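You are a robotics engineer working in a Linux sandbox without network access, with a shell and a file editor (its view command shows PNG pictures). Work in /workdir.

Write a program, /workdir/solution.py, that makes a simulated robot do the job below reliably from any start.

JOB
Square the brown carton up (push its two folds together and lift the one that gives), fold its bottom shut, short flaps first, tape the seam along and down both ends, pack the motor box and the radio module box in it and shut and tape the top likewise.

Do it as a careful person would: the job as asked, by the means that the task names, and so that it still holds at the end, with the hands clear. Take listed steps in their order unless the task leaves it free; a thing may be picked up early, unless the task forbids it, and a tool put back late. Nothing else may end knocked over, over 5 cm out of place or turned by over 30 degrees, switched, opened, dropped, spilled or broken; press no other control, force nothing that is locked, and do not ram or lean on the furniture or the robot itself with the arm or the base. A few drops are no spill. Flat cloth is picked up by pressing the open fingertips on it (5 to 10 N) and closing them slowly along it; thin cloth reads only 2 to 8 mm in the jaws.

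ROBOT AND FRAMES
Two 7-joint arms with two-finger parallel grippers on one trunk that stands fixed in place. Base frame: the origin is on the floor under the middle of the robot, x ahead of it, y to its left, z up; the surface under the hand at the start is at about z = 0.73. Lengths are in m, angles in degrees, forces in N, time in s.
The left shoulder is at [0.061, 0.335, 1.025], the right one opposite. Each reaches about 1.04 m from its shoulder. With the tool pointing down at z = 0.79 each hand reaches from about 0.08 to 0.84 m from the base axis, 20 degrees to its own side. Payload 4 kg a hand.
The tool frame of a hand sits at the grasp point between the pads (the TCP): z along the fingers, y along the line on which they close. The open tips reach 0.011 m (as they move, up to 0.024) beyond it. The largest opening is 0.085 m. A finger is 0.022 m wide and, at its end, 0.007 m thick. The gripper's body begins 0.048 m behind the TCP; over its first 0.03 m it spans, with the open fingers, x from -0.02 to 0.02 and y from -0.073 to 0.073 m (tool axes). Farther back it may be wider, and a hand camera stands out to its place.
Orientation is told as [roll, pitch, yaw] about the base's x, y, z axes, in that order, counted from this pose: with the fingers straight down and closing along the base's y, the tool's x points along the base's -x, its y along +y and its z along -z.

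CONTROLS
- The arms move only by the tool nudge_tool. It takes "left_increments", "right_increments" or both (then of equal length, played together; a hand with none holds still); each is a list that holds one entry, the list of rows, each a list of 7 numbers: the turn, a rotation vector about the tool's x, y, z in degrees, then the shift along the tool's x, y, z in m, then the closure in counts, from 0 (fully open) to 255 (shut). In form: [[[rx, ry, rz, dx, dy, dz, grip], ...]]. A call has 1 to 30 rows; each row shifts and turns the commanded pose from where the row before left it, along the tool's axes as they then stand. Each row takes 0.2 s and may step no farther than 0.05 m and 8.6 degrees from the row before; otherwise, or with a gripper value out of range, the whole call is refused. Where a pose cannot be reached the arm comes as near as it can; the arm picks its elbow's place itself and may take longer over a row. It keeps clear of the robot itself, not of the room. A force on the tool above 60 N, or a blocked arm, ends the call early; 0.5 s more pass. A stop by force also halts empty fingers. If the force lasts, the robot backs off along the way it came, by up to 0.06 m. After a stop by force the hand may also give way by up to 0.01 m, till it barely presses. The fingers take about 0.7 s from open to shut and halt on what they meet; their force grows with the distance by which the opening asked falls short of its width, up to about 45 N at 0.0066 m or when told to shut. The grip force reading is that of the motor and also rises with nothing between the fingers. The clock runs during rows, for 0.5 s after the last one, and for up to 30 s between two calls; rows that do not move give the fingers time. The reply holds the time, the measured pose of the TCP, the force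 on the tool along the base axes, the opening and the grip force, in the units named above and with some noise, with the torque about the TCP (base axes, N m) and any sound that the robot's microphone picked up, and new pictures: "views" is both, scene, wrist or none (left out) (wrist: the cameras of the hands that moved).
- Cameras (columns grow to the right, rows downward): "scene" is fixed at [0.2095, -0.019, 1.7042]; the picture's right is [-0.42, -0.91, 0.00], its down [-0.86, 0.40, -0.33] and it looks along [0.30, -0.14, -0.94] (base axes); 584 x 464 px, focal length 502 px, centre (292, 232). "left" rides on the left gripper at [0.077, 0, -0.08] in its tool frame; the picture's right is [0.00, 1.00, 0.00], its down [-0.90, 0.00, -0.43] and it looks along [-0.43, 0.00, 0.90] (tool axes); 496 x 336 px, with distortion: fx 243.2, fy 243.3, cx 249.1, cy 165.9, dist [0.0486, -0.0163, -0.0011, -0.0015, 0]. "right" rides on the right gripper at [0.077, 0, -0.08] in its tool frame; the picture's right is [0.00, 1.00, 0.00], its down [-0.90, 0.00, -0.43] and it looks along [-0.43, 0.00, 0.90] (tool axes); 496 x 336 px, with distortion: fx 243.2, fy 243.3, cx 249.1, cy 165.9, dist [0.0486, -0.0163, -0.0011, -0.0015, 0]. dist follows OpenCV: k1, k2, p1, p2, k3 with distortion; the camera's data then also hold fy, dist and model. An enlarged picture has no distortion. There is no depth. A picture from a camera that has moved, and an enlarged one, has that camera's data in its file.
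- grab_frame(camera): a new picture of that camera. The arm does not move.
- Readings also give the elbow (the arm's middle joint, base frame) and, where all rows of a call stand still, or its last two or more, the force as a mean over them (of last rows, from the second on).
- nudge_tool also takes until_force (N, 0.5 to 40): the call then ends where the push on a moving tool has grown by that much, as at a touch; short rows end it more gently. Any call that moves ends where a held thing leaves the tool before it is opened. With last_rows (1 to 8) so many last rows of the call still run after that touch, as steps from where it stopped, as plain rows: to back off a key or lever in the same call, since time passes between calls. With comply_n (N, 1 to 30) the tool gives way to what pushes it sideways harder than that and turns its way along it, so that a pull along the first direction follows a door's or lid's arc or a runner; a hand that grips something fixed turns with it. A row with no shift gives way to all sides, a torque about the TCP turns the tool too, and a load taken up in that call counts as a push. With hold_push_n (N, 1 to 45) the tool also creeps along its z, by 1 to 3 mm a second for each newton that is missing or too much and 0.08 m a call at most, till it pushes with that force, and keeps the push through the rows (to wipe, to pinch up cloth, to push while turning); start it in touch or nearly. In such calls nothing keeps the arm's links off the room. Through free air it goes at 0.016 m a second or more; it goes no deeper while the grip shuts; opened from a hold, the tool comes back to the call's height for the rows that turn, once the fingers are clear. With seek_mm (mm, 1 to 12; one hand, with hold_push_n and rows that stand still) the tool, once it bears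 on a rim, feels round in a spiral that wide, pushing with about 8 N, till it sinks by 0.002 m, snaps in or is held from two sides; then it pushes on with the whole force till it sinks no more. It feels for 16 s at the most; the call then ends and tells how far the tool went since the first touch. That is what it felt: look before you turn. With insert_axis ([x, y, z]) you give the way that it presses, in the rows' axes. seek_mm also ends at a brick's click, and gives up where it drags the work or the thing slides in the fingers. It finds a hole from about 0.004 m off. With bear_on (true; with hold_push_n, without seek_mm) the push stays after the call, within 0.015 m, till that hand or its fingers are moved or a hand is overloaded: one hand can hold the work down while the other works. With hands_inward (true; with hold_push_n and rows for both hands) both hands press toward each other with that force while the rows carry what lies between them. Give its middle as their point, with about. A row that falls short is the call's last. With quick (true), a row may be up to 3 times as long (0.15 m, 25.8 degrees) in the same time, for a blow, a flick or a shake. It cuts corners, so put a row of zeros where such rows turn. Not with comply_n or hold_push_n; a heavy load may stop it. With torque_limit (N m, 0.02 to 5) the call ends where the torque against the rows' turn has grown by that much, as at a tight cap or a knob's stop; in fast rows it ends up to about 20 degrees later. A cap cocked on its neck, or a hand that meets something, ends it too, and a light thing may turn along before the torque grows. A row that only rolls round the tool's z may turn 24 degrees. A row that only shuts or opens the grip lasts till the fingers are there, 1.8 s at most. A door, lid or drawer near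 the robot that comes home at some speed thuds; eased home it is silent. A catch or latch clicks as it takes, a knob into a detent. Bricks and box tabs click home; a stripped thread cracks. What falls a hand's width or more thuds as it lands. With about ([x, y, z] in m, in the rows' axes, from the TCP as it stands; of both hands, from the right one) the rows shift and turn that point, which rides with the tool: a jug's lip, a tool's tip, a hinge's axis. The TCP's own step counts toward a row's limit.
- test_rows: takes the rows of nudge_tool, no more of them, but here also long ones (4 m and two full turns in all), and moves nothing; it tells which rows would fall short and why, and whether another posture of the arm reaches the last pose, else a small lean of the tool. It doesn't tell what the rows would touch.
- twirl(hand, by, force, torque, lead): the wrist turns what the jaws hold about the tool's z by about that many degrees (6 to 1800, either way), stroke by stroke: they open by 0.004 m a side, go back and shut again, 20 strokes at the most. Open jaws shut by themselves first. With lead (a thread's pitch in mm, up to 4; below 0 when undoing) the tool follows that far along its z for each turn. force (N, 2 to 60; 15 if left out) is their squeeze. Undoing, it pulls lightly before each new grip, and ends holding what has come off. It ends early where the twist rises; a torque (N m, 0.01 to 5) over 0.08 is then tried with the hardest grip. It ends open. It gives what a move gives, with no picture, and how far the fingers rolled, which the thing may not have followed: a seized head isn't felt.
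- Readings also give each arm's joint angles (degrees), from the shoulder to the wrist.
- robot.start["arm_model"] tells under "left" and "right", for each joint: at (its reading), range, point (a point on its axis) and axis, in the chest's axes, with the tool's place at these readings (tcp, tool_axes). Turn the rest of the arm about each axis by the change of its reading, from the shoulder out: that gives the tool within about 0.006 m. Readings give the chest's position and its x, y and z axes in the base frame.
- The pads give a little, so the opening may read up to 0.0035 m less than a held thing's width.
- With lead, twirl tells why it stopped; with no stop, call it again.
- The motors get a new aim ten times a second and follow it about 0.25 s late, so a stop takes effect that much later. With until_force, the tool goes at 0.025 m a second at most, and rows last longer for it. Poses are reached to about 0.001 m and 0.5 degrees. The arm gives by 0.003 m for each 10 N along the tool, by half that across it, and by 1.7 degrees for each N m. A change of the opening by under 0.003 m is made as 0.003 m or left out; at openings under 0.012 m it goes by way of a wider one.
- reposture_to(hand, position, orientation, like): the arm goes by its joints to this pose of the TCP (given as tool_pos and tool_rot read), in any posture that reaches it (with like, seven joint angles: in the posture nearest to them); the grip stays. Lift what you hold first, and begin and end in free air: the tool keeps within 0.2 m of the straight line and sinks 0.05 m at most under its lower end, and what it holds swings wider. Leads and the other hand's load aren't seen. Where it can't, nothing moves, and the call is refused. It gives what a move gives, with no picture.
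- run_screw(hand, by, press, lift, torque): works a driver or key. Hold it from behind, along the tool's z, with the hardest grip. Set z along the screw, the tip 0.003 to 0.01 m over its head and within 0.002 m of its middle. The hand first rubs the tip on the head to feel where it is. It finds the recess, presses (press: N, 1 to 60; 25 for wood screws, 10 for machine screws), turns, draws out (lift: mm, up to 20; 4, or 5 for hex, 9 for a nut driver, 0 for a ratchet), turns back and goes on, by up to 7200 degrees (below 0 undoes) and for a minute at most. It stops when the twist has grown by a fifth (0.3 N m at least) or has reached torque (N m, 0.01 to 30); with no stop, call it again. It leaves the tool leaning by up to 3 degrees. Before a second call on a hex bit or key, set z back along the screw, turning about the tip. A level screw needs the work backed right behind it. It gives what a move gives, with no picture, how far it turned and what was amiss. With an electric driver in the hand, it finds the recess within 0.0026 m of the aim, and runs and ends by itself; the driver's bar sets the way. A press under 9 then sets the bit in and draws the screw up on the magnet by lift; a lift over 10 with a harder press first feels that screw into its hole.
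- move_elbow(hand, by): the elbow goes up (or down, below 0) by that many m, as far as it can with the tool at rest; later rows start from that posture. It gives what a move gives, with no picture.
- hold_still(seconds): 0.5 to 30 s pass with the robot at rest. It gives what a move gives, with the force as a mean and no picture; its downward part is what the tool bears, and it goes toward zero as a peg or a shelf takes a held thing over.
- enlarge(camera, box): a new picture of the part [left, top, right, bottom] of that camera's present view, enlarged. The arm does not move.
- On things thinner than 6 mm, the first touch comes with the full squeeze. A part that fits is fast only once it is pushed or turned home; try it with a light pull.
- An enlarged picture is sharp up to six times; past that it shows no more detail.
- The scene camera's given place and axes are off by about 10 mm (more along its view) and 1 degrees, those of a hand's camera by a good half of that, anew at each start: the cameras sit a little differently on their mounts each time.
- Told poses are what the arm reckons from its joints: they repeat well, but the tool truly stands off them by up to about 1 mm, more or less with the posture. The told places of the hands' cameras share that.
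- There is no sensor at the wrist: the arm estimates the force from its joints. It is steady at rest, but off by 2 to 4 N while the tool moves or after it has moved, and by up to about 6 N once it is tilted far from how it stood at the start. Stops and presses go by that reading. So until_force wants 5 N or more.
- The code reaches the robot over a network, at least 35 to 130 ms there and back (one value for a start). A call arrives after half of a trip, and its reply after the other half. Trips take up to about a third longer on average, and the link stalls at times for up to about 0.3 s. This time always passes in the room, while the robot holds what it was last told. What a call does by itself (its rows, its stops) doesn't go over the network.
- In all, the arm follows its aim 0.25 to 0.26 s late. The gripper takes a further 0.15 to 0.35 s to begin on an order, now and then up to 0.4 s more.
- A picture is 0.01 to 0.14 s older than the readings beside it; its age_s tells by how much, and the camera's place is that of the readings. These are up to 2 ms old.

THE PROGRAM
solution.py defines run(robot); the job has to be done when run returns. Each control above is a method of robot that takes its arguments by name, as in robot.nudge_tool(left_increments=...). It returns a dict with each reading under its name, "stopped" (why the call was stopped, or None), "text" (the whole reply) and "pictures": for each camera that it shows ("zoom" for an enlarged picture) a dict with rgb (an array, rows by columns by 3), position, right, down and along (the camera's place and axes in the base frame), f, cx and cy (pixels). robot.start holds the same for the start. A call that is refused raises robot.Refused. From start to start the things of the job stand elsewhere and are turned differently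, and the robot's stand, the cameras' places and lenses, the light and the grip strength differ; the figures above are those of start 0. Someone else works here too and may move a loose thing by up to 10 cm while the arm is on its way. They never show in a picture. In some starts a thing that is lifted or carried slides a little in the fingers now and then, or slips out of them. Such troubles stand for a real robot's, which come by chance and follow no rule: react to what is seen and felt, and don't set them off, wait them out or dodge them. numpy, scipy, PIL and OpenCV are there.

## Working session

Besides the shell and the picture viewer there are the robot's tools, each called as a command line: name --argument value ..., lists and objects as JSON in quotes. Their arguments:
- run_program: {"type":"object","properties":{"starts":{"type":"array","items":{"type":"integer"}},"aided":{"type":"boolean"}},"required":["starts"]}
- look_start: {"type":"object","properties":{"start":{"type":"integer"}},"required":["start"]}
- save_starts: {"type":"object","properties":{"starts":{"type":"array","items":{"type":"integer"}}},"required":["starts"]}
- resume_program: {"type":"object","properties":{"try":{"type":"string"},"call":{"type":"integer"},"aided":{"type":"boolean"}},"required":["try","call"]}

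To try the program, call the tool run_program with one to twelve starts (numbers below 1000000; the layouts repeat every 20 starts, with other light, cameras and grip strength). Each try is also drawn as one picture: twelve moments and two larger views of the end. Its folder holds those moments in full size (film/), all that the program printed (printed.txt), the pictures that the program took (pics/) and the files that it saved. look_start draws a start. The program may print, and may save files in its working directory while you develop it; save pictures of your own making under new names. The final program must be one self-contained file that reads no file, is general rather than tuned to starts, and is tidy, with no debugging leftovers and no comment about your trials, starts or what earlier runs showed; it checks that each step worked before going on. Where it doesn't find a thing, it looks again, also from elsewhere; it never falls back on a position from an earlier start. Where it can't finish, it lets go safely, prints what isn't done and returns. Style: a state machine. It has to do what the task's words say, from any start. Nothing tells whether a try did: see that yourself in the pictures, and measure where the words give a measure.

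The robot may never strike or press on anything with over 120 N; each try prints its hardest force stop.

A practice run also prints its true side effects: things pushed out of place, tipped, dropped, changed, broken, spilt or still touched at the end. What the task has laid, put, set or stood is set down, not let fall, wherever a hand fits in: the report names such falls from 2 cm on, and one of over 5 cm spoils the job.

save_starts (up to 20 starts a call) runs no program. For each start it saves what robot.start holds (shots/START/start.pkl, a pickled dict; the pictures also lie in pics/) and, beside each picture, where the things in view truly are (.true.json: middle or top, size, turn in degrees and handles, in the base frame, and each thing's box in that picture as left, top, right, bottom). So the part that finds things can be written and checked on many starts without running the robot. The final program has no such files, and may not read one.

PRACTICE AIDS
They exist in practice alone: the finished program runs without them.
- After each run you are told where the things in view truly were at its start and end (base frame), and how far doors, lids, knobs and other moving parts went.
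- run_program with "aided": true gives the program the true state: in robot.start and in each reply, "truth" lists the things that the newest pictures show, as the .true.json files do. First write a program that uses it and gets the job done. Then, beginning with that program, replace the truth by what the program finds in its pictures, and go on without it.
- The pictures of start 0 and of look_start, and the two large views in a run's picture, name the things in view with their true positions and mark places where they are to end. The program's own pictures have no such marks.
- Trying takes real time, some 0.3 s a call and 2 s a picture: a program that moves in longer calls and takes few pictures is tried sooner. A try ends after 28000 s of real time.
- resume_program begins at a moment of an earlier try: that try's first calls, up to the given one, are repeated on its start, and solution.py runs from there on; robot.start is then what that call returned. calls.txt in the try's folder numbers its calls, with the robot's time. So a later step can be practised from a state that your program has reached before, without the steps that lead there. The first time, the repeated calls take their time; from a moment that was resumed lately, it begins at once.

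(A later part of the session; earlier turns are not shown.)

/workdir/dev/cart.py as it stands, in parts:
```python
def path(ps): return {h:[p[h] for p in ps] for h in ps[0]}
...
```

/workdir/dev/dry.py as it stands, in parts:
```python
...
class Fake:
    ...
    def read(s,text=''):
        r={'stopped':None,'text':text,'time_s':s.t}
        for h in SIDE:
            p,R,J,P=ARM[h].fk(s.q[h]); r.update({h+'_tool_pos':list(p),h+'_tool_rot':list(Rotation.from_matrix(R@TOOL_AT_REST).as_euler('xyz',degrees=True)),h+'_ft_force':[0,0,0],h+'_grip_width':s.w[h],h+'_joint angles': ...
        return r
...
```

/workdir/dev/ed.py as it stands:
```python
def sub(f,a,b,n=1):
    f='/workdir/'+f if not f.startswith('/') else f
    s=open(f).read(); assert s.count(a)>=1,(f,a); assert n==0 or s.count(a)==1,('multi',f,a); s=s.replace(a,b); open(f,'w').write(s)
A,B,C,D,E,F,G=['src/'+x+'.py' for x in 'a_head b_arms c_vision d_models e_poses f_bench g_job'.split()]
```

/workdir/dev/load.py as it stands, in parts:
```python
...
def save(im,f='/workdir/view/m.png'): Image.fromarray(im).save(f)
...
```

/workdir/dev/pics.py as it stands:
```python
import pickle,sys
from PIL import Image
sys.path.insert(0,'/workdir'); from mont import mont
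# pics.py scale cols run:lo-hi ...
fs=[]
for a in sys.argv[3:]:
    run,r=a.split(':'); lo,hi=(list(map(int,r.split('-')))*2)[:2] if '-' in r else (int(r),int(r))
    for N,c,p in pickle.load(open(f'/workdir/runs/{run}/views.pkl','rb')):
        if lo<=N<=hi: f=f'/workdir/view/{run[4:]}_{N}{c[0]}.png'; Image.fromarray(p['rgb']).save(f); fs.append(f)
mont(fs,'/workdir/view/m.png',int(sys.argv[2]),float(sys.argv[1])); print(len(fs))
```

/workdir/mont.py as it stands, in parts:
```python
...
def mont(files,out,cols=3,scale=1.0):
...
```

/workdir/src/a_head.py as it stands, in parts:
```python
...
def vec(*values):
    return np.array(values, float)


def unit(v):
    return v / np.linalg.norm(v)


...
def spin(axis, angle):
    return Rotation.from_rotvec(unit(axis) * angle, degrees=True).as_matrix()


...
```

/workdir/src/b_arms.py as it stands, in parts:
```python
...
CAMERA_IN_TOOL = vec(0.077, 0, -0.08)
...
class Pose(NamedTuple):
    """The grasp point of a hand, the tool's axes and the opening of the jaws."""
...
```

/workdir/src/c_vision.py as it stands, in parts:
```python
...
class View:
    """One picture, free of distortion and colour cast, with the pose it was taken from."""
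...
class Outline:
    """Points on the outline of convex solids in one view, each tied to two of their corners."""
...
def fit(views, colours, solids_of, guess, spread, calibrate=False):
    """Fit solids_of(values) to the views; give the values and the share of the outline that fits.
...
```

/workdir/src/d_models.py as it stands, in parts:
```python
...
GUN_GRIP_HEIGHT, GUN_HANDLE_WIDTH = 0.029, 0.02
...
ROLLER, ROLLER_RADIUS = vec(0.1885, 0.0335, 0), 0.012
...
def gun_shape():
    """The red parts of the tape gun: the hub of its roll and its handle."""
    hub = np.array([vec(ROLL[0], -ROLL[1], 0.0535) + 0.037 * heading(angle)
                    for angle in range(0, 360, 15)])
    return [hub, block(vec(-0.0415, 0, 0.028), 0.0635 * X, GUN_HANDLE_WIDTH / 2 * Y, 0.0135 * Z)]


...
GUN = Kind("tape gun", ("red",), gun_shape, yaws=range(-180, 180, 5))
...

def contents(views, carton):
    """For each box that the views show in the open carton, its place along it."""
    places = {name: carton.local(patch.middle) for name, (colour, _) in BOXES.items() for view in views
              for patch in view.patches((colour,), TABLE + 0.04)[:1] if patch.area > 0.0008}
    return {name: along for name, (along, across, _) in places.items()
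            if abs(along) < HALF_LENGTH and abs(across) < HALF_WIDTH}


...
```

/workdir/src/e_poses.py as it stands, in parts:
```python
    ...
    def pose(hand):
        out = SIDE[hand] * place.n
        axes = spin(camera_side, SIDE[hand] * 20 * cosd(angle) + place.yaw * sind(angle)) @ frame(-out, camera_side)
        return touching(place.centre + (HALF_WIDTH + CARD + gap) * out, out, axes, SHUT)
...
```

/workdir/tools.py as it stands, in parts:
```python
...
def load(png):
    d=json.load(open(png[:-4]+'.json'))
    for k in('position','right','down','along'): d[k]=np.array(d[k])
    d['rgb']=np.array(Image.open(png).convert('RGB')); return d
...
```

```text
truly, at the start (base frame, m): brown carton middle [0.328, -0.105, 0.732], turned -97.0 degrees; motor box middle [0.464, 0.113, 0.75], turned 70.0 degrees; brown carton inside top [0.286, -0.1, 0.803], turned -97.0 degrees; radio module box middle [0.311, 0.097, 0.746], turned -174.0 degrees; carton leaflet middle [0.645, -0.132, 0.863], turned -89.0 degrees; brown carton back top flap middle [0.395, -0.254, 0.741], turned to 0.0 degrees (shut 90.0, open 0.0); brown carton front top flap middle [0.411, -0.115, 0.732], turned to 0.0 degrees (shut 90.0, open 0.0); brown carton back wall middle [0.311, -0.244, 0.741], turned to 178.0 degrees (shut 90.0, open 0.0); brown carton left top flap middle [0.411, -0.085, 0.738], turned to 0.0 degrees (shut 90.0, open 0.0); folded orange t-shirt middle [0.39, 0.418, 0.761], turned -89.0 degrees; folded orange t-shirt middle [0.393, 0.422, 0.74], turned -91.0 degrees; brown carton left wall middle [0.332, -0.075, 0.738], turned to 2.0 degrees (shut 90.0, open 0.0); red tape gun middle [0.518, -0.494, 0.759], turned -7.0 degrees; brown carton back bottom flap middle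 [0.228, -0.234, 0.741], turned to 0.0 degrees (shut 90.0, open 0.0); brown carton front bottom flap middle [0.245, -0.095, 0.732], turned to 0.0 degrees (shut 90.0, open 0.0); brown carton left bottom flap middle [0.252, -0.066, 0.738], turned to 0.0 degrees (shut 90.0, open 0.0)
truly, at the end (base frame, m): brown carton middle [0.328, -0.105, 0.732], turned -97.0 degrees; motor box middle [0.464, 0.113, 0.75], turned 70.0 degrees; brown carton inside top [0.286, -0.1, 0.803], turned -97.0 degrees; radio module box middle [0.311, 0.097, 0.746], turned -174.0 degrees; carton leaflet middle [0.645, -0.132, 0.863], turned -89.0 degrees; brown carton back top flap middle [0.395, -0.254, 0.741], turned to 0.0 degrees (shut 90.0, open 0.0); brown carton front top flap middle [0.411, -0.115, 0.732], turned to 0.0 degrees (shut 90.0, open 0.0); brown carton back wall middle [0.311, -0.244, 0.741], turned to 178.0 degrees (shut 90.0, open 0.0); brown carton left top flap middle [0.411, -0.085, 0.738], turned to 0.0 degrees (shut 90.0, open 0.0); folded orange t-shirt middle [0.39, 0.418, 0.761], turned -89.0 degrees; folded orange t-shirt middle [0.393, 0.422, 0.74], turned -91.0 degrees; brown carton left wall middle [0.332, -0.075, 0.738], turned to 2.0 degrees (shut 90.0, open 0.0); red tape gun middle [0.518, -0.494, 0.759], turned -7.0 degrees; brown carton back bottom flap middle [0.228, -0.234, 0.741], turned to 0.0 degrees (shut 90.0, open 0.0); brown carton front bottom flap middle [0.245, -0.095, 0.732], turned to 0.0 degrees (shut 90.0, open 0.0); brown carton left bottom flap middle [0.252, -0.066, 0.738], turned to 0.0 degrees (shut 90.0, open 0.0)
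truly, parts that move: brown carton back top flap turns from 90 (shut) to 0 (open) degrees: 0 at the start, 0 to 0 on the way, 0 at the end; brown carton front top flap turns from 90 (shut) to 0 (open) degrees: 0 at the start, 0 to 0 on the way, 0 at the end; brown carton back wall turns from 90 (shut) to 0 (open) degrees: 178 at the start, 178 to 178 on the way, 178 at the end; brown carton left top flap turns from 90 (shut) to 0 (open) degrees: 0 at the start, 0 to 0 on the way, 0 at the end; brown carton left wall turns from 90 (shut) to 0 (open) degrees: 2 at the start, 2 to 2 on the way, 2 at the end; brown carton back bottom flap turns from 90 (shut) to 0 (open) degrees: 0 at the start, 0 to 0 on the way, 0 at the end; brown carton front bottom flap turns from 90 (shut) to 0 (open) degrees: 0 at the start, 0 to 0 on the way, 0 at the end; brown carton left bottom flap turns from 90 (shut) to 0 (open) degrees: 0 at the start, 0 to 0 on the way, 0 at the end

start 4: the program ran to its end; ended at 3 s after 1 calls; force stops 0; side effects: none; picture: runs/061_start4/film.png
truly, at the start (base frame, m): brown carton middle [0.507, -0.187, 0.732], turned -113.0 degrees; motor box middle [0.402, 0.011, 0.75], turned 140.0 degrees; brown carton inside top [0.468, -0.171, 0.803], turned -113.0 degrees; radio module box middle [0.572, 0.041, 0.746], turned -52.0 degrees; brown carton back top flap middle [0.53, -0.348, 0.741], turned to 0.0 degrees (shut 90.0, open 0.0); brown carton back wall middle [0.453, -0.316, 0.741], turned to 178.0 degrees (shut 90.0, open 0.0); red tape gun middle [0.493, -0.527, 0.759], turned -4.0 degrees; brown carton back bottom flap middle [0.375, -0.283, 0.741], turned to 0.0 degrees (shut 90.0, open 0.0); brown carton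 front top flap middle [0.584, -0.219, 0.732], turned to 0.0 degrees (shut 90.0, open 0.0); brown carton left top flap middle [0.592, -0.19, 0.738], turned to 0.0 degrees (shut 90.0, open 0.0); folded orange t-shirt middle [0.44, 0.318, 0.761], turned -89.0 degrees; brown carton left wall middle [0.519, -0.159, 0.738], turned to 2.0 degrees (shut 90.0, open 0.0); brown carton front bottom flap middle [0.43, -0.154, 0.732], turned to 0.0 degrees (shut 90.0, open 0.0); carton leaflet middle [0.794, -0.288, 0.863], turned -84.0 degrees; folded orange t-shirt middle [0.443, 0.322, 0.74], turned -91.0 degrees; brown carton left bottom flap middle [0.445, -0.128, 0.738], turned to 0.0 degrees (shut 90.0, open 0.0)
truly, at the end (base frame, m): brown carton middle [0.507, -0.187, 0.732], turned -113.0 degrees; motor box middle [0.402, 0.011, 0.75], turned 140.0 degrees; brown carton inside top [0.468, -0.171, 0.803], turned -113.0 degrees; radio module box middle [0.572, 0.041, 0.746], turned -52.0 degrees; brown carton back top flap middle [0.53, -0.348, 0.741], turned to 0.0 degrees (shut 90.0, open 0.0); brown carton back wall middle [0.453, -0.316, 0.741], turned to 178.0 degrees (shut 90.0, open 0.0); red tape gun middle [0.493, -0.527, 0.759], turned -4.0 degrees; brown carton back bottom flap middle [0.375, -0.283, 0.741], turned to 0.0 degrees (shut 90.0, open 0.0); brown carton front top flap middle [0.584, -0.219, 0.732], turned to 0.0 degrees (shut 90.0, open 0.0); brown carton left top flap middle [0.592, -0.19, 0.738], turned to 0.0 degrees (shut 90.0, open 0.0); folded orange t-shirt middle [0.44, 0.318, 0.761], turned -89.0 degrees; brown carton left wall middle [0.519, -0.159, 0.738], turned to 2.0 degrees (shut 90.0, open 0.0); brown carton front bottom flap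 middle [0.43, -0.154, 0.732], turned to 0.0 degrees (shut 90.0, open 0.0); carton leaflet middle [0.794, -0.288, 0.863], turned -84.0 degrees; folded orange t-shirt middle [0.443, 0.322, 0.74], turned -91.0 degrees; brown carton left bottom flap middle [0.445, -0.128, 0.738], turned to 0.0 degrees (shut 90.0, open 0.0)
truly, parts that move: brown carton back top flap turns from 90 (shut) to 0 (open) degrees: 0 at the start, 0 to 0 on the way, 0 at the end; brown carton back wall turns from 90 (shut) to 0 (open) degrees: 178 at the start, 178 to 178 on the way, 178 at the end; brown carton back bottom flap turns from 90 (shut) to 0 (open) degrees: 0 at the start, 0 to 0 on the way, 0 at the end; brown carton front top flap turns from 90 (shut) to 0 (open) degrees: 0 at the start, 0 to 0 on the way, 0 at the end; brown carton left top flap turns from 90 (shut) to 0 (open) degrees: 0 at the start, 0 to 0 on the way, 0 at the end; brown carton left wall turns from 90 (shut) to 0 (open) degrees: 2 at the start, 2 to 2 on the way, 2 at the end; brown carton front bottom flap turns from 90 (shut) to 0 (open) degrees: 0 at the start, 0 to 0 on the way, 0 at the end; brown carton left bottom flap turns from 90 (shut) to 0 (open) degrees: 0 at the start, 0 to 0 on the way, 0 at the end

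start 5: the program ran to its end; ended at 3 s after 1 calls; force stops 0; side effects: none; picture: runs/061_start5/film.png
truly, at the start (base frame, m): brown carton middle [0.5, -0.119, 0.732], turned -77.0 degrees; motor box middle [0.599, 0.222, 0.75], turned 98.0 degrees; brown carton inside top [0.459, -0.129, 0.803], turned -77.0 degrees; radio module box middle [0.47, 0.084, 0.746], turned -9.0 degrees; folded orange t-shirt middle [0.44, 0.418, 0.761], turned -89.0 degrees; folded orange t-shirt middle [0.443, 0.422, 0.74], turned -91.0 degrees; brown carton left bottom flap middle [0.415, -0.108, 0.738], turned to 0.0 degrees (shut 90.0, open 0.0); brown carton front bottom flap middle [0.418, -0.138, 0.732], turned to 0.0 degrees (shut 90.0, open 0.0); brown carton left wall middle [0.493, -0.089, 0.738], turned to 2.0 degrees (shut 90.0, open 0.0); brown carton back bottom flap middle [0.451, -0.274, 0.741], turned to 0.0 degrees (shut 90.0, open 0.0); brown carton back wall middle [0.533, -0.255, 0.741], turned to 178.0 degrees (shut 90.0, open 0.0); brown carton left top flap middle [0.571, -0.071, 0.738], turned to 0.0 degrees (shut 90.0, open 0.0); brown carton front top flap middle [0.582, -0.099, 0.732], turned to 0.0 degrees (shut 90.0, open 0.0); brown carton back top flap middle [0.614, -0.235, 0.741], turned to 0.0 degrees (shut 90.0, open 0.0); carton leaflet middle [0.745, -0.115, 0.863], turned -80.0 degrees; red tape gun middle [0.461, -0.476, 0.759], turned 23.0 degrees
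truly, at the end (base frame, m): brown carton middle [0.5, -0.119, 0.732], turned -77.0 degrees; motor box middle [0.599, 0.222, 0.75], turned 98.0 degrees; brown carton inside top [0.459, -0.129, 0.803], turned -77.0 degrees; radio module box middle [0.47, 0.084, 0.746], turned -9.0 degrees; folded orange t-shirt middle [0.44, 0.418, 0.761], turned -89.0 degrees; folded orange t-shirt middle [0.443, 0.422, 0.74], turned -91.0 degrees; brown carton left bottom flap middle [0.415, -0.108, 0.738], turned to 0.0 degrees (shut 90.0, open 0.0); brown carton front bottom flap middle [0.418, -0.138, 0.732], turned to 0.0 degrees (shut 90.0, open 0.0); brown carton left wall middle [0.493, -0.089, 0.738], turned to 2.0 degrees (shut 90.0, open 0.0); brown carton back bottom flap middle [0.451, -0.274, 0.741], turned to 0.0 degrees (shut 90.0, open 0.0); brown carton back wall middle [0.533, -0.255, 0.741], turned to 178.0 degrees (shut 90.0, open 0.0); brown carton left top flap middle [0.571, -0.071, 0.738], turned to 0.0 degrees (shut 90.0, open 0.0); brown carton front top flap middle [0.582, -0.099, 0.732], turned to 0.0 degrees (shut 90.0, open 0.0); brown carton back top flap middle [0.614, -0.235, 0.741], turned to 0.0 degrees (shut 90.0, open 0.0); carton leaflet middle [0.745, -0.115, 0.863], turned -80.0 degrees; red tape gun middle [0.461, -0.476, 0.759], turned 23.0 degrees
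truly, parts that move: brown carton left bottom flap turns from 90 (shut) to 0 (open) degrees: 0 at the start, 0 to 0 on the way, 0 at the end; brown carton front bottom flap turns from 90 (shut) to 0 (open) degrees: 0 at the start, 0 to 0 on the way, 0 at the end; brown carton left wall turns from 90 (shut) to 0 (open) degrees: 2 at the start, 2 to 2 on the way, 2 at the end; brown carton back bottom flap turns from 90 (shut) to 0 (open) degrees: 0 at the start, 0 to 0 on the way, 0 at the end; brown carton back wall turns from 90 (shut) to 0 (open) degrees: 178 at the start, 178 to 178 on the way, 178 at the end; brown carton left top flap turns from 90 (shut) to 0 (open) degrees: 0 at the start, 0 to 0 on the way, 0 at the end; brown carton front top flap turns from 90 (shut) to 0 (open) degrees: 0 at the start, 0 to 0 on the way, 0 at the end; brown carton back top flap turns from 90 (shut) to 0 (open) degrees: 0 at the start, 0 to 0 on the way, 0 at the end

start 6: the program ran to its end; ended at 3 s after 1 calls; force stops 0; side effects: none; picture: runs/061_start6/film.png
truly, at the start (base frame, m): brown carton middle [0.479, -0.089, 0.732], turned -132.0 degrees; motor box middle [0.322, 0.106, 0.75], turned 63.0 degrees; brown carton inside top [0.447, -0.061, 0.803], turned -132.0 degrees; radio module box middle [0.477, 0.125, 0.746], turned 143.0 degrees; brown carton back top flap middle [0.448, -0.249, 0.741], turned to 0.0 degrees (shut 90.0, open 0.0); brown carton front top flap middle [0.541, -0.144, 0.732], turned to 0.0 degrees (shut 90.0, open 0.0); brown carton left top flap middle [0.558, -0.119, 0.738], turned to 0.0 degrees (shut 90.0, open 0.0); brown carton back wall middle [0.385, -0.193, 0.741], turned to 178.0 degrees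 (shut 90.0, open 0.0); brown carton left wall middle [0.499, -0.066, 0.738], turned to 2.0 degrees (shut 90.0, open 0.0); brown carton back bottom flap middle [0.323, -0.137, 0.741], turned to 0.0 degrees (shut 90.0, open 0.0); carton leaflet middle [0.766, -0.161, 0.863], turned -88.0 degrees; brown carton front bottom flap middle [0.416, -0.033, 0.732], turned to 0.0 degrees (shut 90.0, open 0.0); brown carton left bottom flap middle [0.439, -0.013, 0.738], turned to 0.0 degrees (shut 90.0, open 0.0); red tape gun middle [0.462, -0.431, 0.759], turned 30.0 degrees; folded orange t-shirt middle [0.39, 0.418, 0.761], turned -89.0 degrees; folded orange t-shirt middle [0.393, 0.422, 0.74], turned -91.0 degrees
truly, at the end (base frame, m): brown carton middle [0.479, -0.089, 0.732], turned -132.0 degrees; motor box middle [0.322, 0.106, 0.75], turned 63.0 degrees; brown carton inside top [0.447, -0.061, 0.803], turned -132.0 degrees; radio module box middle [0.477, 0.125, 0.746], turned 143.0 degrees; brown carton back top flap middle [0.448, -0.249, 0.741], turned to 0.0 degrees (shut 90.0, open 0.0); brown carton front top flap middle [0.541, -0.144, 0.732], turned to 0.0 degrees (shut 90.0, open 0.0); brown carton left top flap middle [0.558, -0.119, 0.738], turned to 0.0 degrees (shut 90.0, open 0.0); brown carton back wall middle [0.385, -0.193, 0.741], turned to 178.0 degrees (shut 90.0, open 0.0); brown carton left wall middle [0.499, -0.066, 0.738], turned to 2.0 degrees (shut 90.0, open 0.0); brown carton back bottom flap middle [0.323, -0.137, 0.741], turned to 0.0 degrees (shut 90.0, open 0.0); carton leaflet middle [0.766, -0.161, 0.863], turned -88.0 degrees; brown carton front bottom flap middle [0.416, -0.033, 0.732], turned to 0.0 degrees (shut 90.0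, open 0.0); brown carton left bottom flap middle [0.439, -0.013, 0.738], turned to 0.0 degrees (shut 90.0, open 0.0); red tape gun middle [0.462, -0.431, 0.759], turned 30.0 degrees; folded orange t-shirt middle [0.39, 0.418, 0.761], turned -89.0 degrees; folded orange t-shirt middle [0.393, 0.422, 0.74], turned -91.0 degrees
truly, parts that move: brown carton back top flap turns from 90 (shut) to 0 (open) degrees: 0 at the start, 0 to 0 on the way, 0 at the end; brown carton front top flap turns from 90 (shut) to 0 (open) degrees: 0 at the start, 0 to 0 on the way, 0 at the end; brown carton left top flap turns from 90 (shut) to 0 (open) degrees: 0 at the start, 0 to 0 on the way, 0 at the end; brown carton back wall turns from 90 (shut) to 0 (open) degrees: 178 at the start, 178 to 178 on the way, 178 at the end; brown carton left wall turns from 90 (shut) to 0 (open) degrees: 2 at the start, 2 to 2 on the way, 2 at the end; brown carton back bottom flap turns from 90 (shut) to 0 (open) degrees: 0 at the start, 0 to 0 on the way, 0 at the end; brown carton front bottom flap turns from 90 (shut) to 0 (open) degrees: 0 at the start, 0 to 0 on the way, 0 at the end; brown carton left bottom flap turns from 90 (shut) to 0 (open) degrees: 0 at the start, 0 to 0 on the way, 0 at the end

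start 8: the program ran to its end; ended at 3 s after 1 calls; force stops 0; side effects: none; picture: runs/061_start8/film.png
truly, at the start (base frame, m): brown carton middle [0.369, -0.286, 0.732], turned -56.0 degrees; motor box middle [0.313, -0.011, 0.75], turned 163.0 degrees; brown carton inside top [0.334, -0.309, 0.803], turned -56.0 degrees; radio module box middle [0.475, 0.04, 0.746], turned 114.0 degrees; red tape gun middle [0.519, -0.647, 0.759], turned -4.0 degrees; brown carton back bottom flap middle [0.378, -0.449, 0.741], turned to 0.0 degrees (shut 90.0, open 0.0); brown carton back wall middle [0.447, -0.402, 0.741], turned to 178.0 degrees (shut 90.0, open 0.0); brown carton back top flap middle [0.517, -0.355, 0.741], turned to 0.0 degrees (shut 90.0, open 0.0); brown carton left top flap middle [0.418, -0.216, 0.738], turned to 0.0 degrees (shut 90.0, open 0.0); brown carton front top flap middle [0.438, -0.239, 0.732], turned to 0.0 degrees (shut 90.0, open 0.0); carton leaflet middle [0.729, -0.195, 0.863], turned -93.0 degrees; brown carton left wall middle [0.352, -0.261, 0.738], turned to 2.0 degrees (shut 90.0, open 0.0); brown carton front bottom flap middle [0.299, -0.333, 0.732], turned to 0.0 degrees (shut 90.0, open 0.0); brown carton left bottom flap middle [0.286, -0.306, 0.738], turned to 0.0 degrees (shut 90.0, open 0.0)
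truly, at the end (base frame, m): brown carton middle [0.369, -0.286, 0.732], turned -56.0 degrees; motor box middle [0.313, -0.011, 0.75], turned 163.0 degrees; brown carton inside top [0.334, -0.309, 0.803], turned -56.0 degrees; radio module box middle [0.475, 0.04, 0.746], turned 114.0 degrees; red tape gun middle [0.519, -0.647, 0.759], turned -4.0 degrees; brown carton back bottom flap middle [0.378, -0.449, 0.741], turned to 0.0 degrees (shut 90.0, open 0.0); brown carton back wall middle [0.447, -0.402, 0.741], turned to 178.0 degrees (shut 90.0, open 0.0); brown carton back top flap middle [0.517, -0.355, 0.741], turned to 0.0 degrees (shut 90.0, open 0.0); brown carton left top flap middle [0.418, -0.216, 0.738], turned to 0.0 degrees (shut 90.0, open 0.0); brown carton front top flap middle [0.438, -0.239, 0.732], turned to 0.0 degrees (shut 90.0, open 0.0); carton leaflet middle [0.729, -0.195, 0.863], turned -93.0 degrees; brown carton left wall middle [0.352, -0.261, 0.738], turned to 2.0 degrees (shut 90.0, open 0.0); brown carton front bottom flap middle [0.299, -0.333, 0.732], turned to 0.0 degrees (shut 90.0, open 0.0); brown carton left bottom flap middle [0.286, -0.306, 0.738], turned to 0.0 degrees (shut 90.0, open 0.0)
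truly, parts that move: brown carton back bottom flap turns from 90 (shut) to 0 (open) degrees: 0 at the start, 0 to 0 on the way, 0 at the end; brown carton back wall turns from 90 (shut) to 0 (open) degrees: 178 at the start, 178 to 178 on the way, 178 at the end; brown carton back top flap turns from 90 (shut) to 0 (open) degrees: 0 at the start, 0 to 0 on the way, 0 at the end; brown carton left top flap turns from 90 (shut) to 0 (open) degrees: 0 at the start, 0 to 0 on the way, 0 at the end; brown carton front top flap turns from 90 (shut) to 0 (open) degrees: 0 at the start, 0 to 0 on the way, 0 at the end; brown carton left wall turns from 90 (shut) to 0 (open) degrees: 2 at the start, 2 to 2 on the way, 2 at the end; brown carton front bottom flap turns from 90 (shut) to 0 (open) degrees: 0 at the start, 0 to 0 on the way, 0 at the end; brown carton left bottom flap turns from 90 (shut) to 0 (open) degrees: 0 at the start, 0 to 0 on the way, 0 at the end

start 9: the program ran to its end; ended at 3 s after 1 calls; force stops 0; side effects: none; picture: runs/061_start9/film.png
truly, at the start (base frame, m): brown carton middle [0.475, 0.038, 0.732], turned -99.0 degrees; motor box middle [0.573, 0.195, 0.75], turned -92.0 degrees; brown carton inside top [0.434, 0.045, 0.803], turned -99.0 degrees; radio module box middle [0.464, 0.263, 0.746], turned -168.0 degrees; folded orange t-shirt middle [0.54, 0.468, 0.761], turned -89.0 degrees; brown carton back wall middle [0.452, -0.1, 0.741], turned to 178.0 degrees (shut 90.0, open 0.0); brown carton back bottom flap middle [0.369, -0.086, 0.741], turned to 0.0 degrees (shut 90.0, open 0.0); brown carton back top flap middle [0.535, -0.114, 0.741], turned to 0.0 degrees (shut 90.0, open 0.0); folded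 orange t-shirt middle [0.543, 0.472, 0.74], turned -91.0 degrees; brown carton right bottom flap middle [0.368, -0.117, 0.734], turned to -0.0 degrees (shut 90.0, open 0.0); brown carton left wall middle [0.48, 0.068, 0.738], turned to 2.0 degrees (shut 90.0, open 0.0); brown carton front bottom flap middle [0.392, 0.052, 0.732], turned to 0.0 degrees (shut 90.0, open 0.0); brown carton front top flap middle [0.558, 0.024, 0.732], turned to 0.0 degrees (shut 90.0, open 0.0); brown carton left bottom flap middle [0.401, 0.081, 0.738], turned to 0.0 degrees (shut 90.0, open 0.0); brown carton left top flap middle [0.559, 0.055, 0.738], turned to 0.0 degrees (shut 90.0, open 0.0)
truly, at the end (base frame, m): brown carton middle [0.475, 0.038, 0.732], turned -99.0 degrees; motor box middle [0.573, 0.195, 0.75], turned -92.0 degrees; brown carton inside top [0.434, 0.045, 0.803], turned -99.0 degrees; radio module box middle [0.464, 0.263, 0.746], turned -168.0 degrees; folded orange t-shirt middle [0.54, 0.468, 0.761], turned -89.0 degrees; brown carton back wall middle [0.452, -0.1, 0.741], turned to 178.0 degrees (shut 90.0, open 0.0); brown carton back bottom flap middle [0.369, -0.086, 0.741], turned to 0.0 degrees (shut 90.0, open 0.0); brown carton back top flap middle [0.535, -0.114, 0.741], turned to 0.0 degrees (shut 90.0, open 0.0); folded orange t-shirt middle [0.543, 0.472, 0.74], turned -91.0 degrees; brown carton right bottom flap middle [0.368, -0.117, 0.734], turned to -0.0 degrees (shut 90.0, open 0.0); brown carton left wall middle [0.48, 0.068, 0.738], turned to 2.0 degrees (shut 90.0, open 0.0); brown carton front bottom flap middle [0.392, 0.052, 0.732], turned to 0.0 degrees (shut 90.0, open 0.0); brown carton front top flap middle [0.558, 0.024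, 0.732], turned to 0.0 degrees (shut 90.0, open 0.0); brown carton left bottom flap middle [0.401, 0.081, 0.738], turned to 0.0 degrees (shut 90.0, open 0.0); brown carton left top flap middle [0.559, 0.055, 0.738], turned to 0.0 degrees (shut 90.0, open 0.0)
truly, parts that move: brown carton back wall turns from 90 (shut) to 0 (open) degrees: 178 at the start, 178 to 178 on the way, 178 at the end; brown carton back bottom flap turns from 90 (shut) to 0 (open) degrees: 0 at the start, 0 to 0 on the way, 0 at the end; brown carton back top flap turns from 90 (shut) to 0 (open) degrees: 0 at the start, 0 to 0 on the way, 0 at the end; brown carton right bottom flap turns from 90 (shut) to 0 (open) degrees: -0 at the start, -0 to -0 on the way, -0 at the end; brown carton left wall turns from 90 (shut) to 0 (open) degrees: 2 at the start, 2 to 2 on the way, 2 at the end; brown carton front bottom flap turns from 90 (shut) to 0 (open) degrees: 0 at the start, 0 to 0 on the way, 0 at the end; brown carton front top flap turns from 90 (shut) to 0 (open) degrees: 0 at the start, 0 to 0 on the way, 0 at the end; brown carton left bottom flap turns from 90 (shut) to 0 (open) degrees: 0 at the start, 0 to 0 on the way, 0 at the end
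```

```bash
cd /workdir; for d in runs/061_*; do echo $d $(cat $d/log.txt); done
```

```text
runs/061_start0 [36.7, 33.6] [0.0, 0.0]
runs/061_start1 [23.3, 23.3] [0.0, 0.0]
runs/061_start12 [15.8, 16.0] [0.0, 0.0]
runs/061_start15 [26.0, 26.3] [0.0, 0.0]
runs/061_start2 [34.8, 32.7] [0.0, 0.0]
runs/061_start3 [21.1, 21.1] [0.0, 0.0]
runs/061_start4 [24.0, 25.3] [0.0, 0.0]
runs/061_start5 [21.2, 18.8] [0.0, 0.0]
runs/061_start6 [24.9, 24.7] [0.0, 0.0]
runs/061_start7 [17.5, 25.8] [0.0, 0.0]
runs/061_start8 [19.9, 16.7] [0.0, 0.0]
runs/061_start9 [23.3, 21.0] [0.0, 0.0]
```

```bash
cd /workdir; python3 dev/pics.py 0.8 3 060_start12:228 060_start12:236 060_start12:244 060_start12:250 2>&1; python3 - <<'E'
import pickle
print([(n,c) for n,c,p in pickle.load(open('/workdir/runs/060_start12/views.pkl','rb'))])
E
ls runs/060_start12/film runs/059_start12/film
```

```text
4
[(213, 'left'), (214, 'right'), (219, 'right'), (222, 'right'), (224, 'right'), (228, 'right'), (230, 'right'), (232, 'right'), (234, 'right'), (236, 'right'), (238, 'right'), (240, 'right'), (242, 'right'), (244, 'right'), (246, 'right'), (248, 'right'), (250, 'right'), (252, 'right'), (254, 'right')]
runs/059_start12/film:
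00_0s.png
01_24s.png
02_57s.png
03_80s.png
04_106s.png
05_153s.png
06_202s.png
07_283s.png
08_357s.png
09_442s.png
10_608s.png
11_649s.png

runs/060_start12/film:
00_0s.png
01_24s.png
02_40s.png
03_63s.png
04_86s.png
05_112s.png
06_136s.png
07_178s.png
08_225s.png
09_283s.png
10_337s.png
11_412s.png
```

```bash
cd /workdir; python3 - <<'E'
import pickle,sys
from PIL import Image
sys.path.insert(0,'/workdir'); from mont import mont
fs=[]
for N,c,p in pickle.load(open('/workdir/runs/060_start12/views.pkl','rb')):
    if N in (222,228,238,254):
        f=f'/workdir/view/g{N}.png'; Image.fromarray(p['rgb']).save(f); fs.append(f)
fs+=['/workdir/runs/060_start12/film/11_412s.png','/workdir/runs/059_start12/film/09_442s.png']
mont(fs,'/workdir/view/m.png',3,1.0)
E
```

```text
(no output)
```

View /workdir/view/m.png

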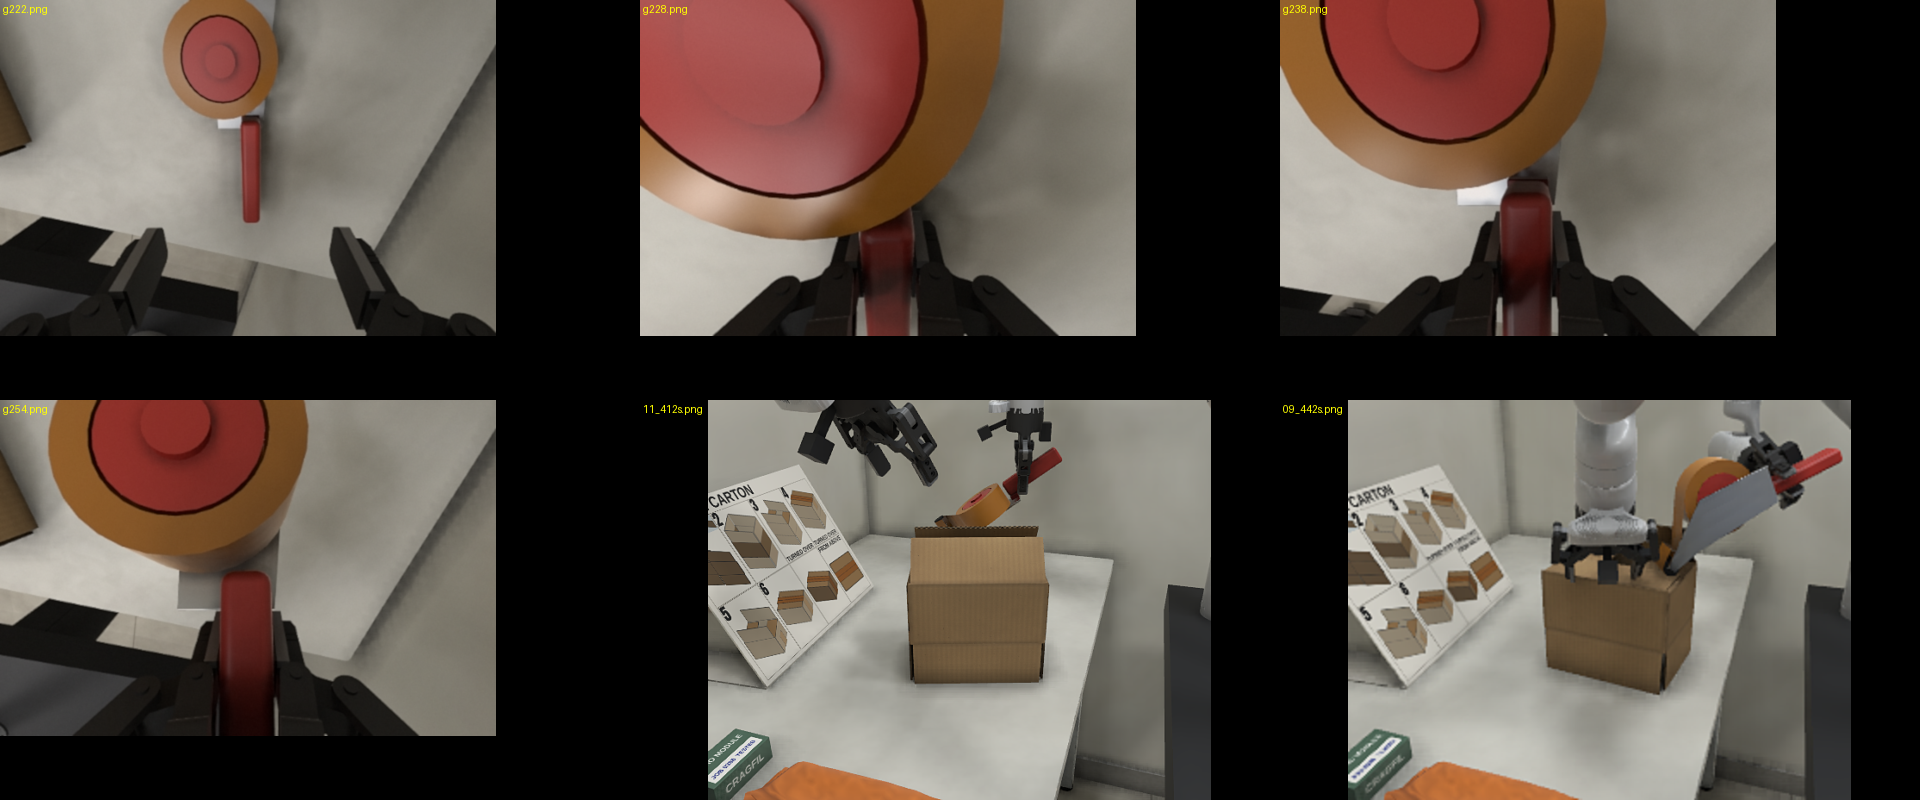

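```bash
cd /workdir; python3 - <<'E'
exec(open('/workdir/dev/ed.py').read())
sub(D,'''def contents(views, carton):''','''class Seat(NamedTuple):
    """How the gun sits in the hand: how far it has slid, and by what angle its nose has drooped."""
    slide: np.ndarray
    droop: float

    def moved(self, points):
        return points @ spin(Y, self.droop) + self.slide


def seat_of_gun(view, hand):
    """The seat that fits the view from the camera of the hand in this pose."""
    shape = [(solid - GUN_GRIP_HEIGHT * Z) * (1, -1, -1) for solid in gun_shape()]

    def solids(values):
        return [hand.point + Seat(values[:3], values[3]).moved(solid) @ hand.axes.T for solid in shape]

    values, score = max((fit([view], GUN.colours, solids, vec(slide, 0, 0, droop), vec(0.006, 0.002, 0.003, 20))
                         for slide in (0, -0.006, 0.006) for droop in range(-8, 50, 4)), key=lambda found: found[1])
    return Seat(values[:3], values[3]), score


def contents(views, carton):''')
E
cat > dev/t_seat.py <<'E'
import pickle,sys,time
exec(''.join(open(f'/workdir/src/{x}.py').read() for x in 'a_head b_arms c_vision d_models e_poses f_bench g_job'.split()))
import types; m=types.ModuleType('sol'); sys.modules['sol']=m
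for c in (Place,Camera,Bench,Pose): c.__module__='sol'; setattr(m,c.__name__,c)
np.set_printoptions(precision=1,suppress=True)
job=pickle.load(open('/workdir/runs/059_start12/job_211.pkl','rb')); cam=job['cameras']['right']; print(cam.error*[1e3,1e3,1e3,1,1,1,1])
CA=np.column_stack([Y,unit(vec(-0.9,0,-0.43)),unit(vec(-0.43,0,0.9))])
ims=[]
for N,c,p in pickle.load(open('/workdir/runs/060_start12/views.pkl','rb')):
    if N<228 or N>246: continue
    v=View(p,cam); axes=v.axes@CA.T; hand=Pose(v.position-axes@CAMERA_IN_TOOL,axes,0.02)
    t=time.time(); s,q=seat_of_gun(v,hand); print(N,1000*s.slide,round(s.droop,1),round(q,2),'roller',1000*(s.moved(ROLLER)-ROLLER),'centre',1000*s.moved(vec(0.0505,-0.0175,0)),round(time.time()-t,1))
    im=(v.rgb*150).clip(0,255).astype(np.uint8).copy()
    sol=[hand.point+s.moved((x-GUN_GRIP_HEIGHT*Z)*(1,-1,-1))@hand.axes.T for x in gun_shape()]
    for px in Outline(v,sol).pixels: cv2.circle(im,tuple(np.round(px).astype(int)),1,(0,255,0),-1)
    if N in(228,238,246): ims.append(im)
cv2.imwrite('/workdir/view/m.png',np.hstack(ims)[...,::-1])
E
python3 dev/t_seat.py
```

```text
[ 1.5 -8.9 -9.9 -0.1 -0.8  0.5  0. ]
228 [ 3.2 -0.7  0.5] 1.8 0.82 roller [ 3.1 -0.7  6.4] centre [ 53.7 -18.2   2.1] 1.6
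230 [ 3.1 -1.   0.4] 3.3 0.81 roller [ 2.8 -1.  11.1] centre [ 53.5 -18.5   3.3] 1.4
232 [ 3.6 -1.1  0.2] 5.5 0.84 roller [ 2.8 -1.1 18.1] centre [ 53.9 -18.6   5. ] 1.4
234 [ 5.  -1.1  1.1] 8.2 0.85 roller [ 3.1 -1.1 28. ] centre [ 55.  -18.6   8.3] 1.4
236 [ 7.1 -1.1  2.9] 13.6 0.86 roller [ 1.8 -1.1 47.2] centre [ 56.2 -18.6  14.7] 1.5
238 [ 9.2 -1.2  2.2] 20.9 0.82 roller [-3.2 -1.2 69.5] centre [ 56.4 -18.7  20.2] 1.5
240 [12.  -1.2  1. ] 29.4 0.81 roller [-12.2  -1.2  93.4] centre [ 56.  -18.7  25.7] 1.5
242 [15.3 -1.6  3.1] 37.5 0.86 roller [-23.7  -1.6 117.9] centre [ 55.4 -19.1  33.9] 1.5
244 [15.3 -1.6  3.1] 37.6 0.86 roller [-23.9  -1.6 118.2] centre [ 55.3 -19.1  33.9] 1.4
246 [15.5 -1.6  2.8] 38.0 0.89 roller [-24.5  -1.6 118.8] centre [ 55.3 -19.1  33.9] 1.4
```

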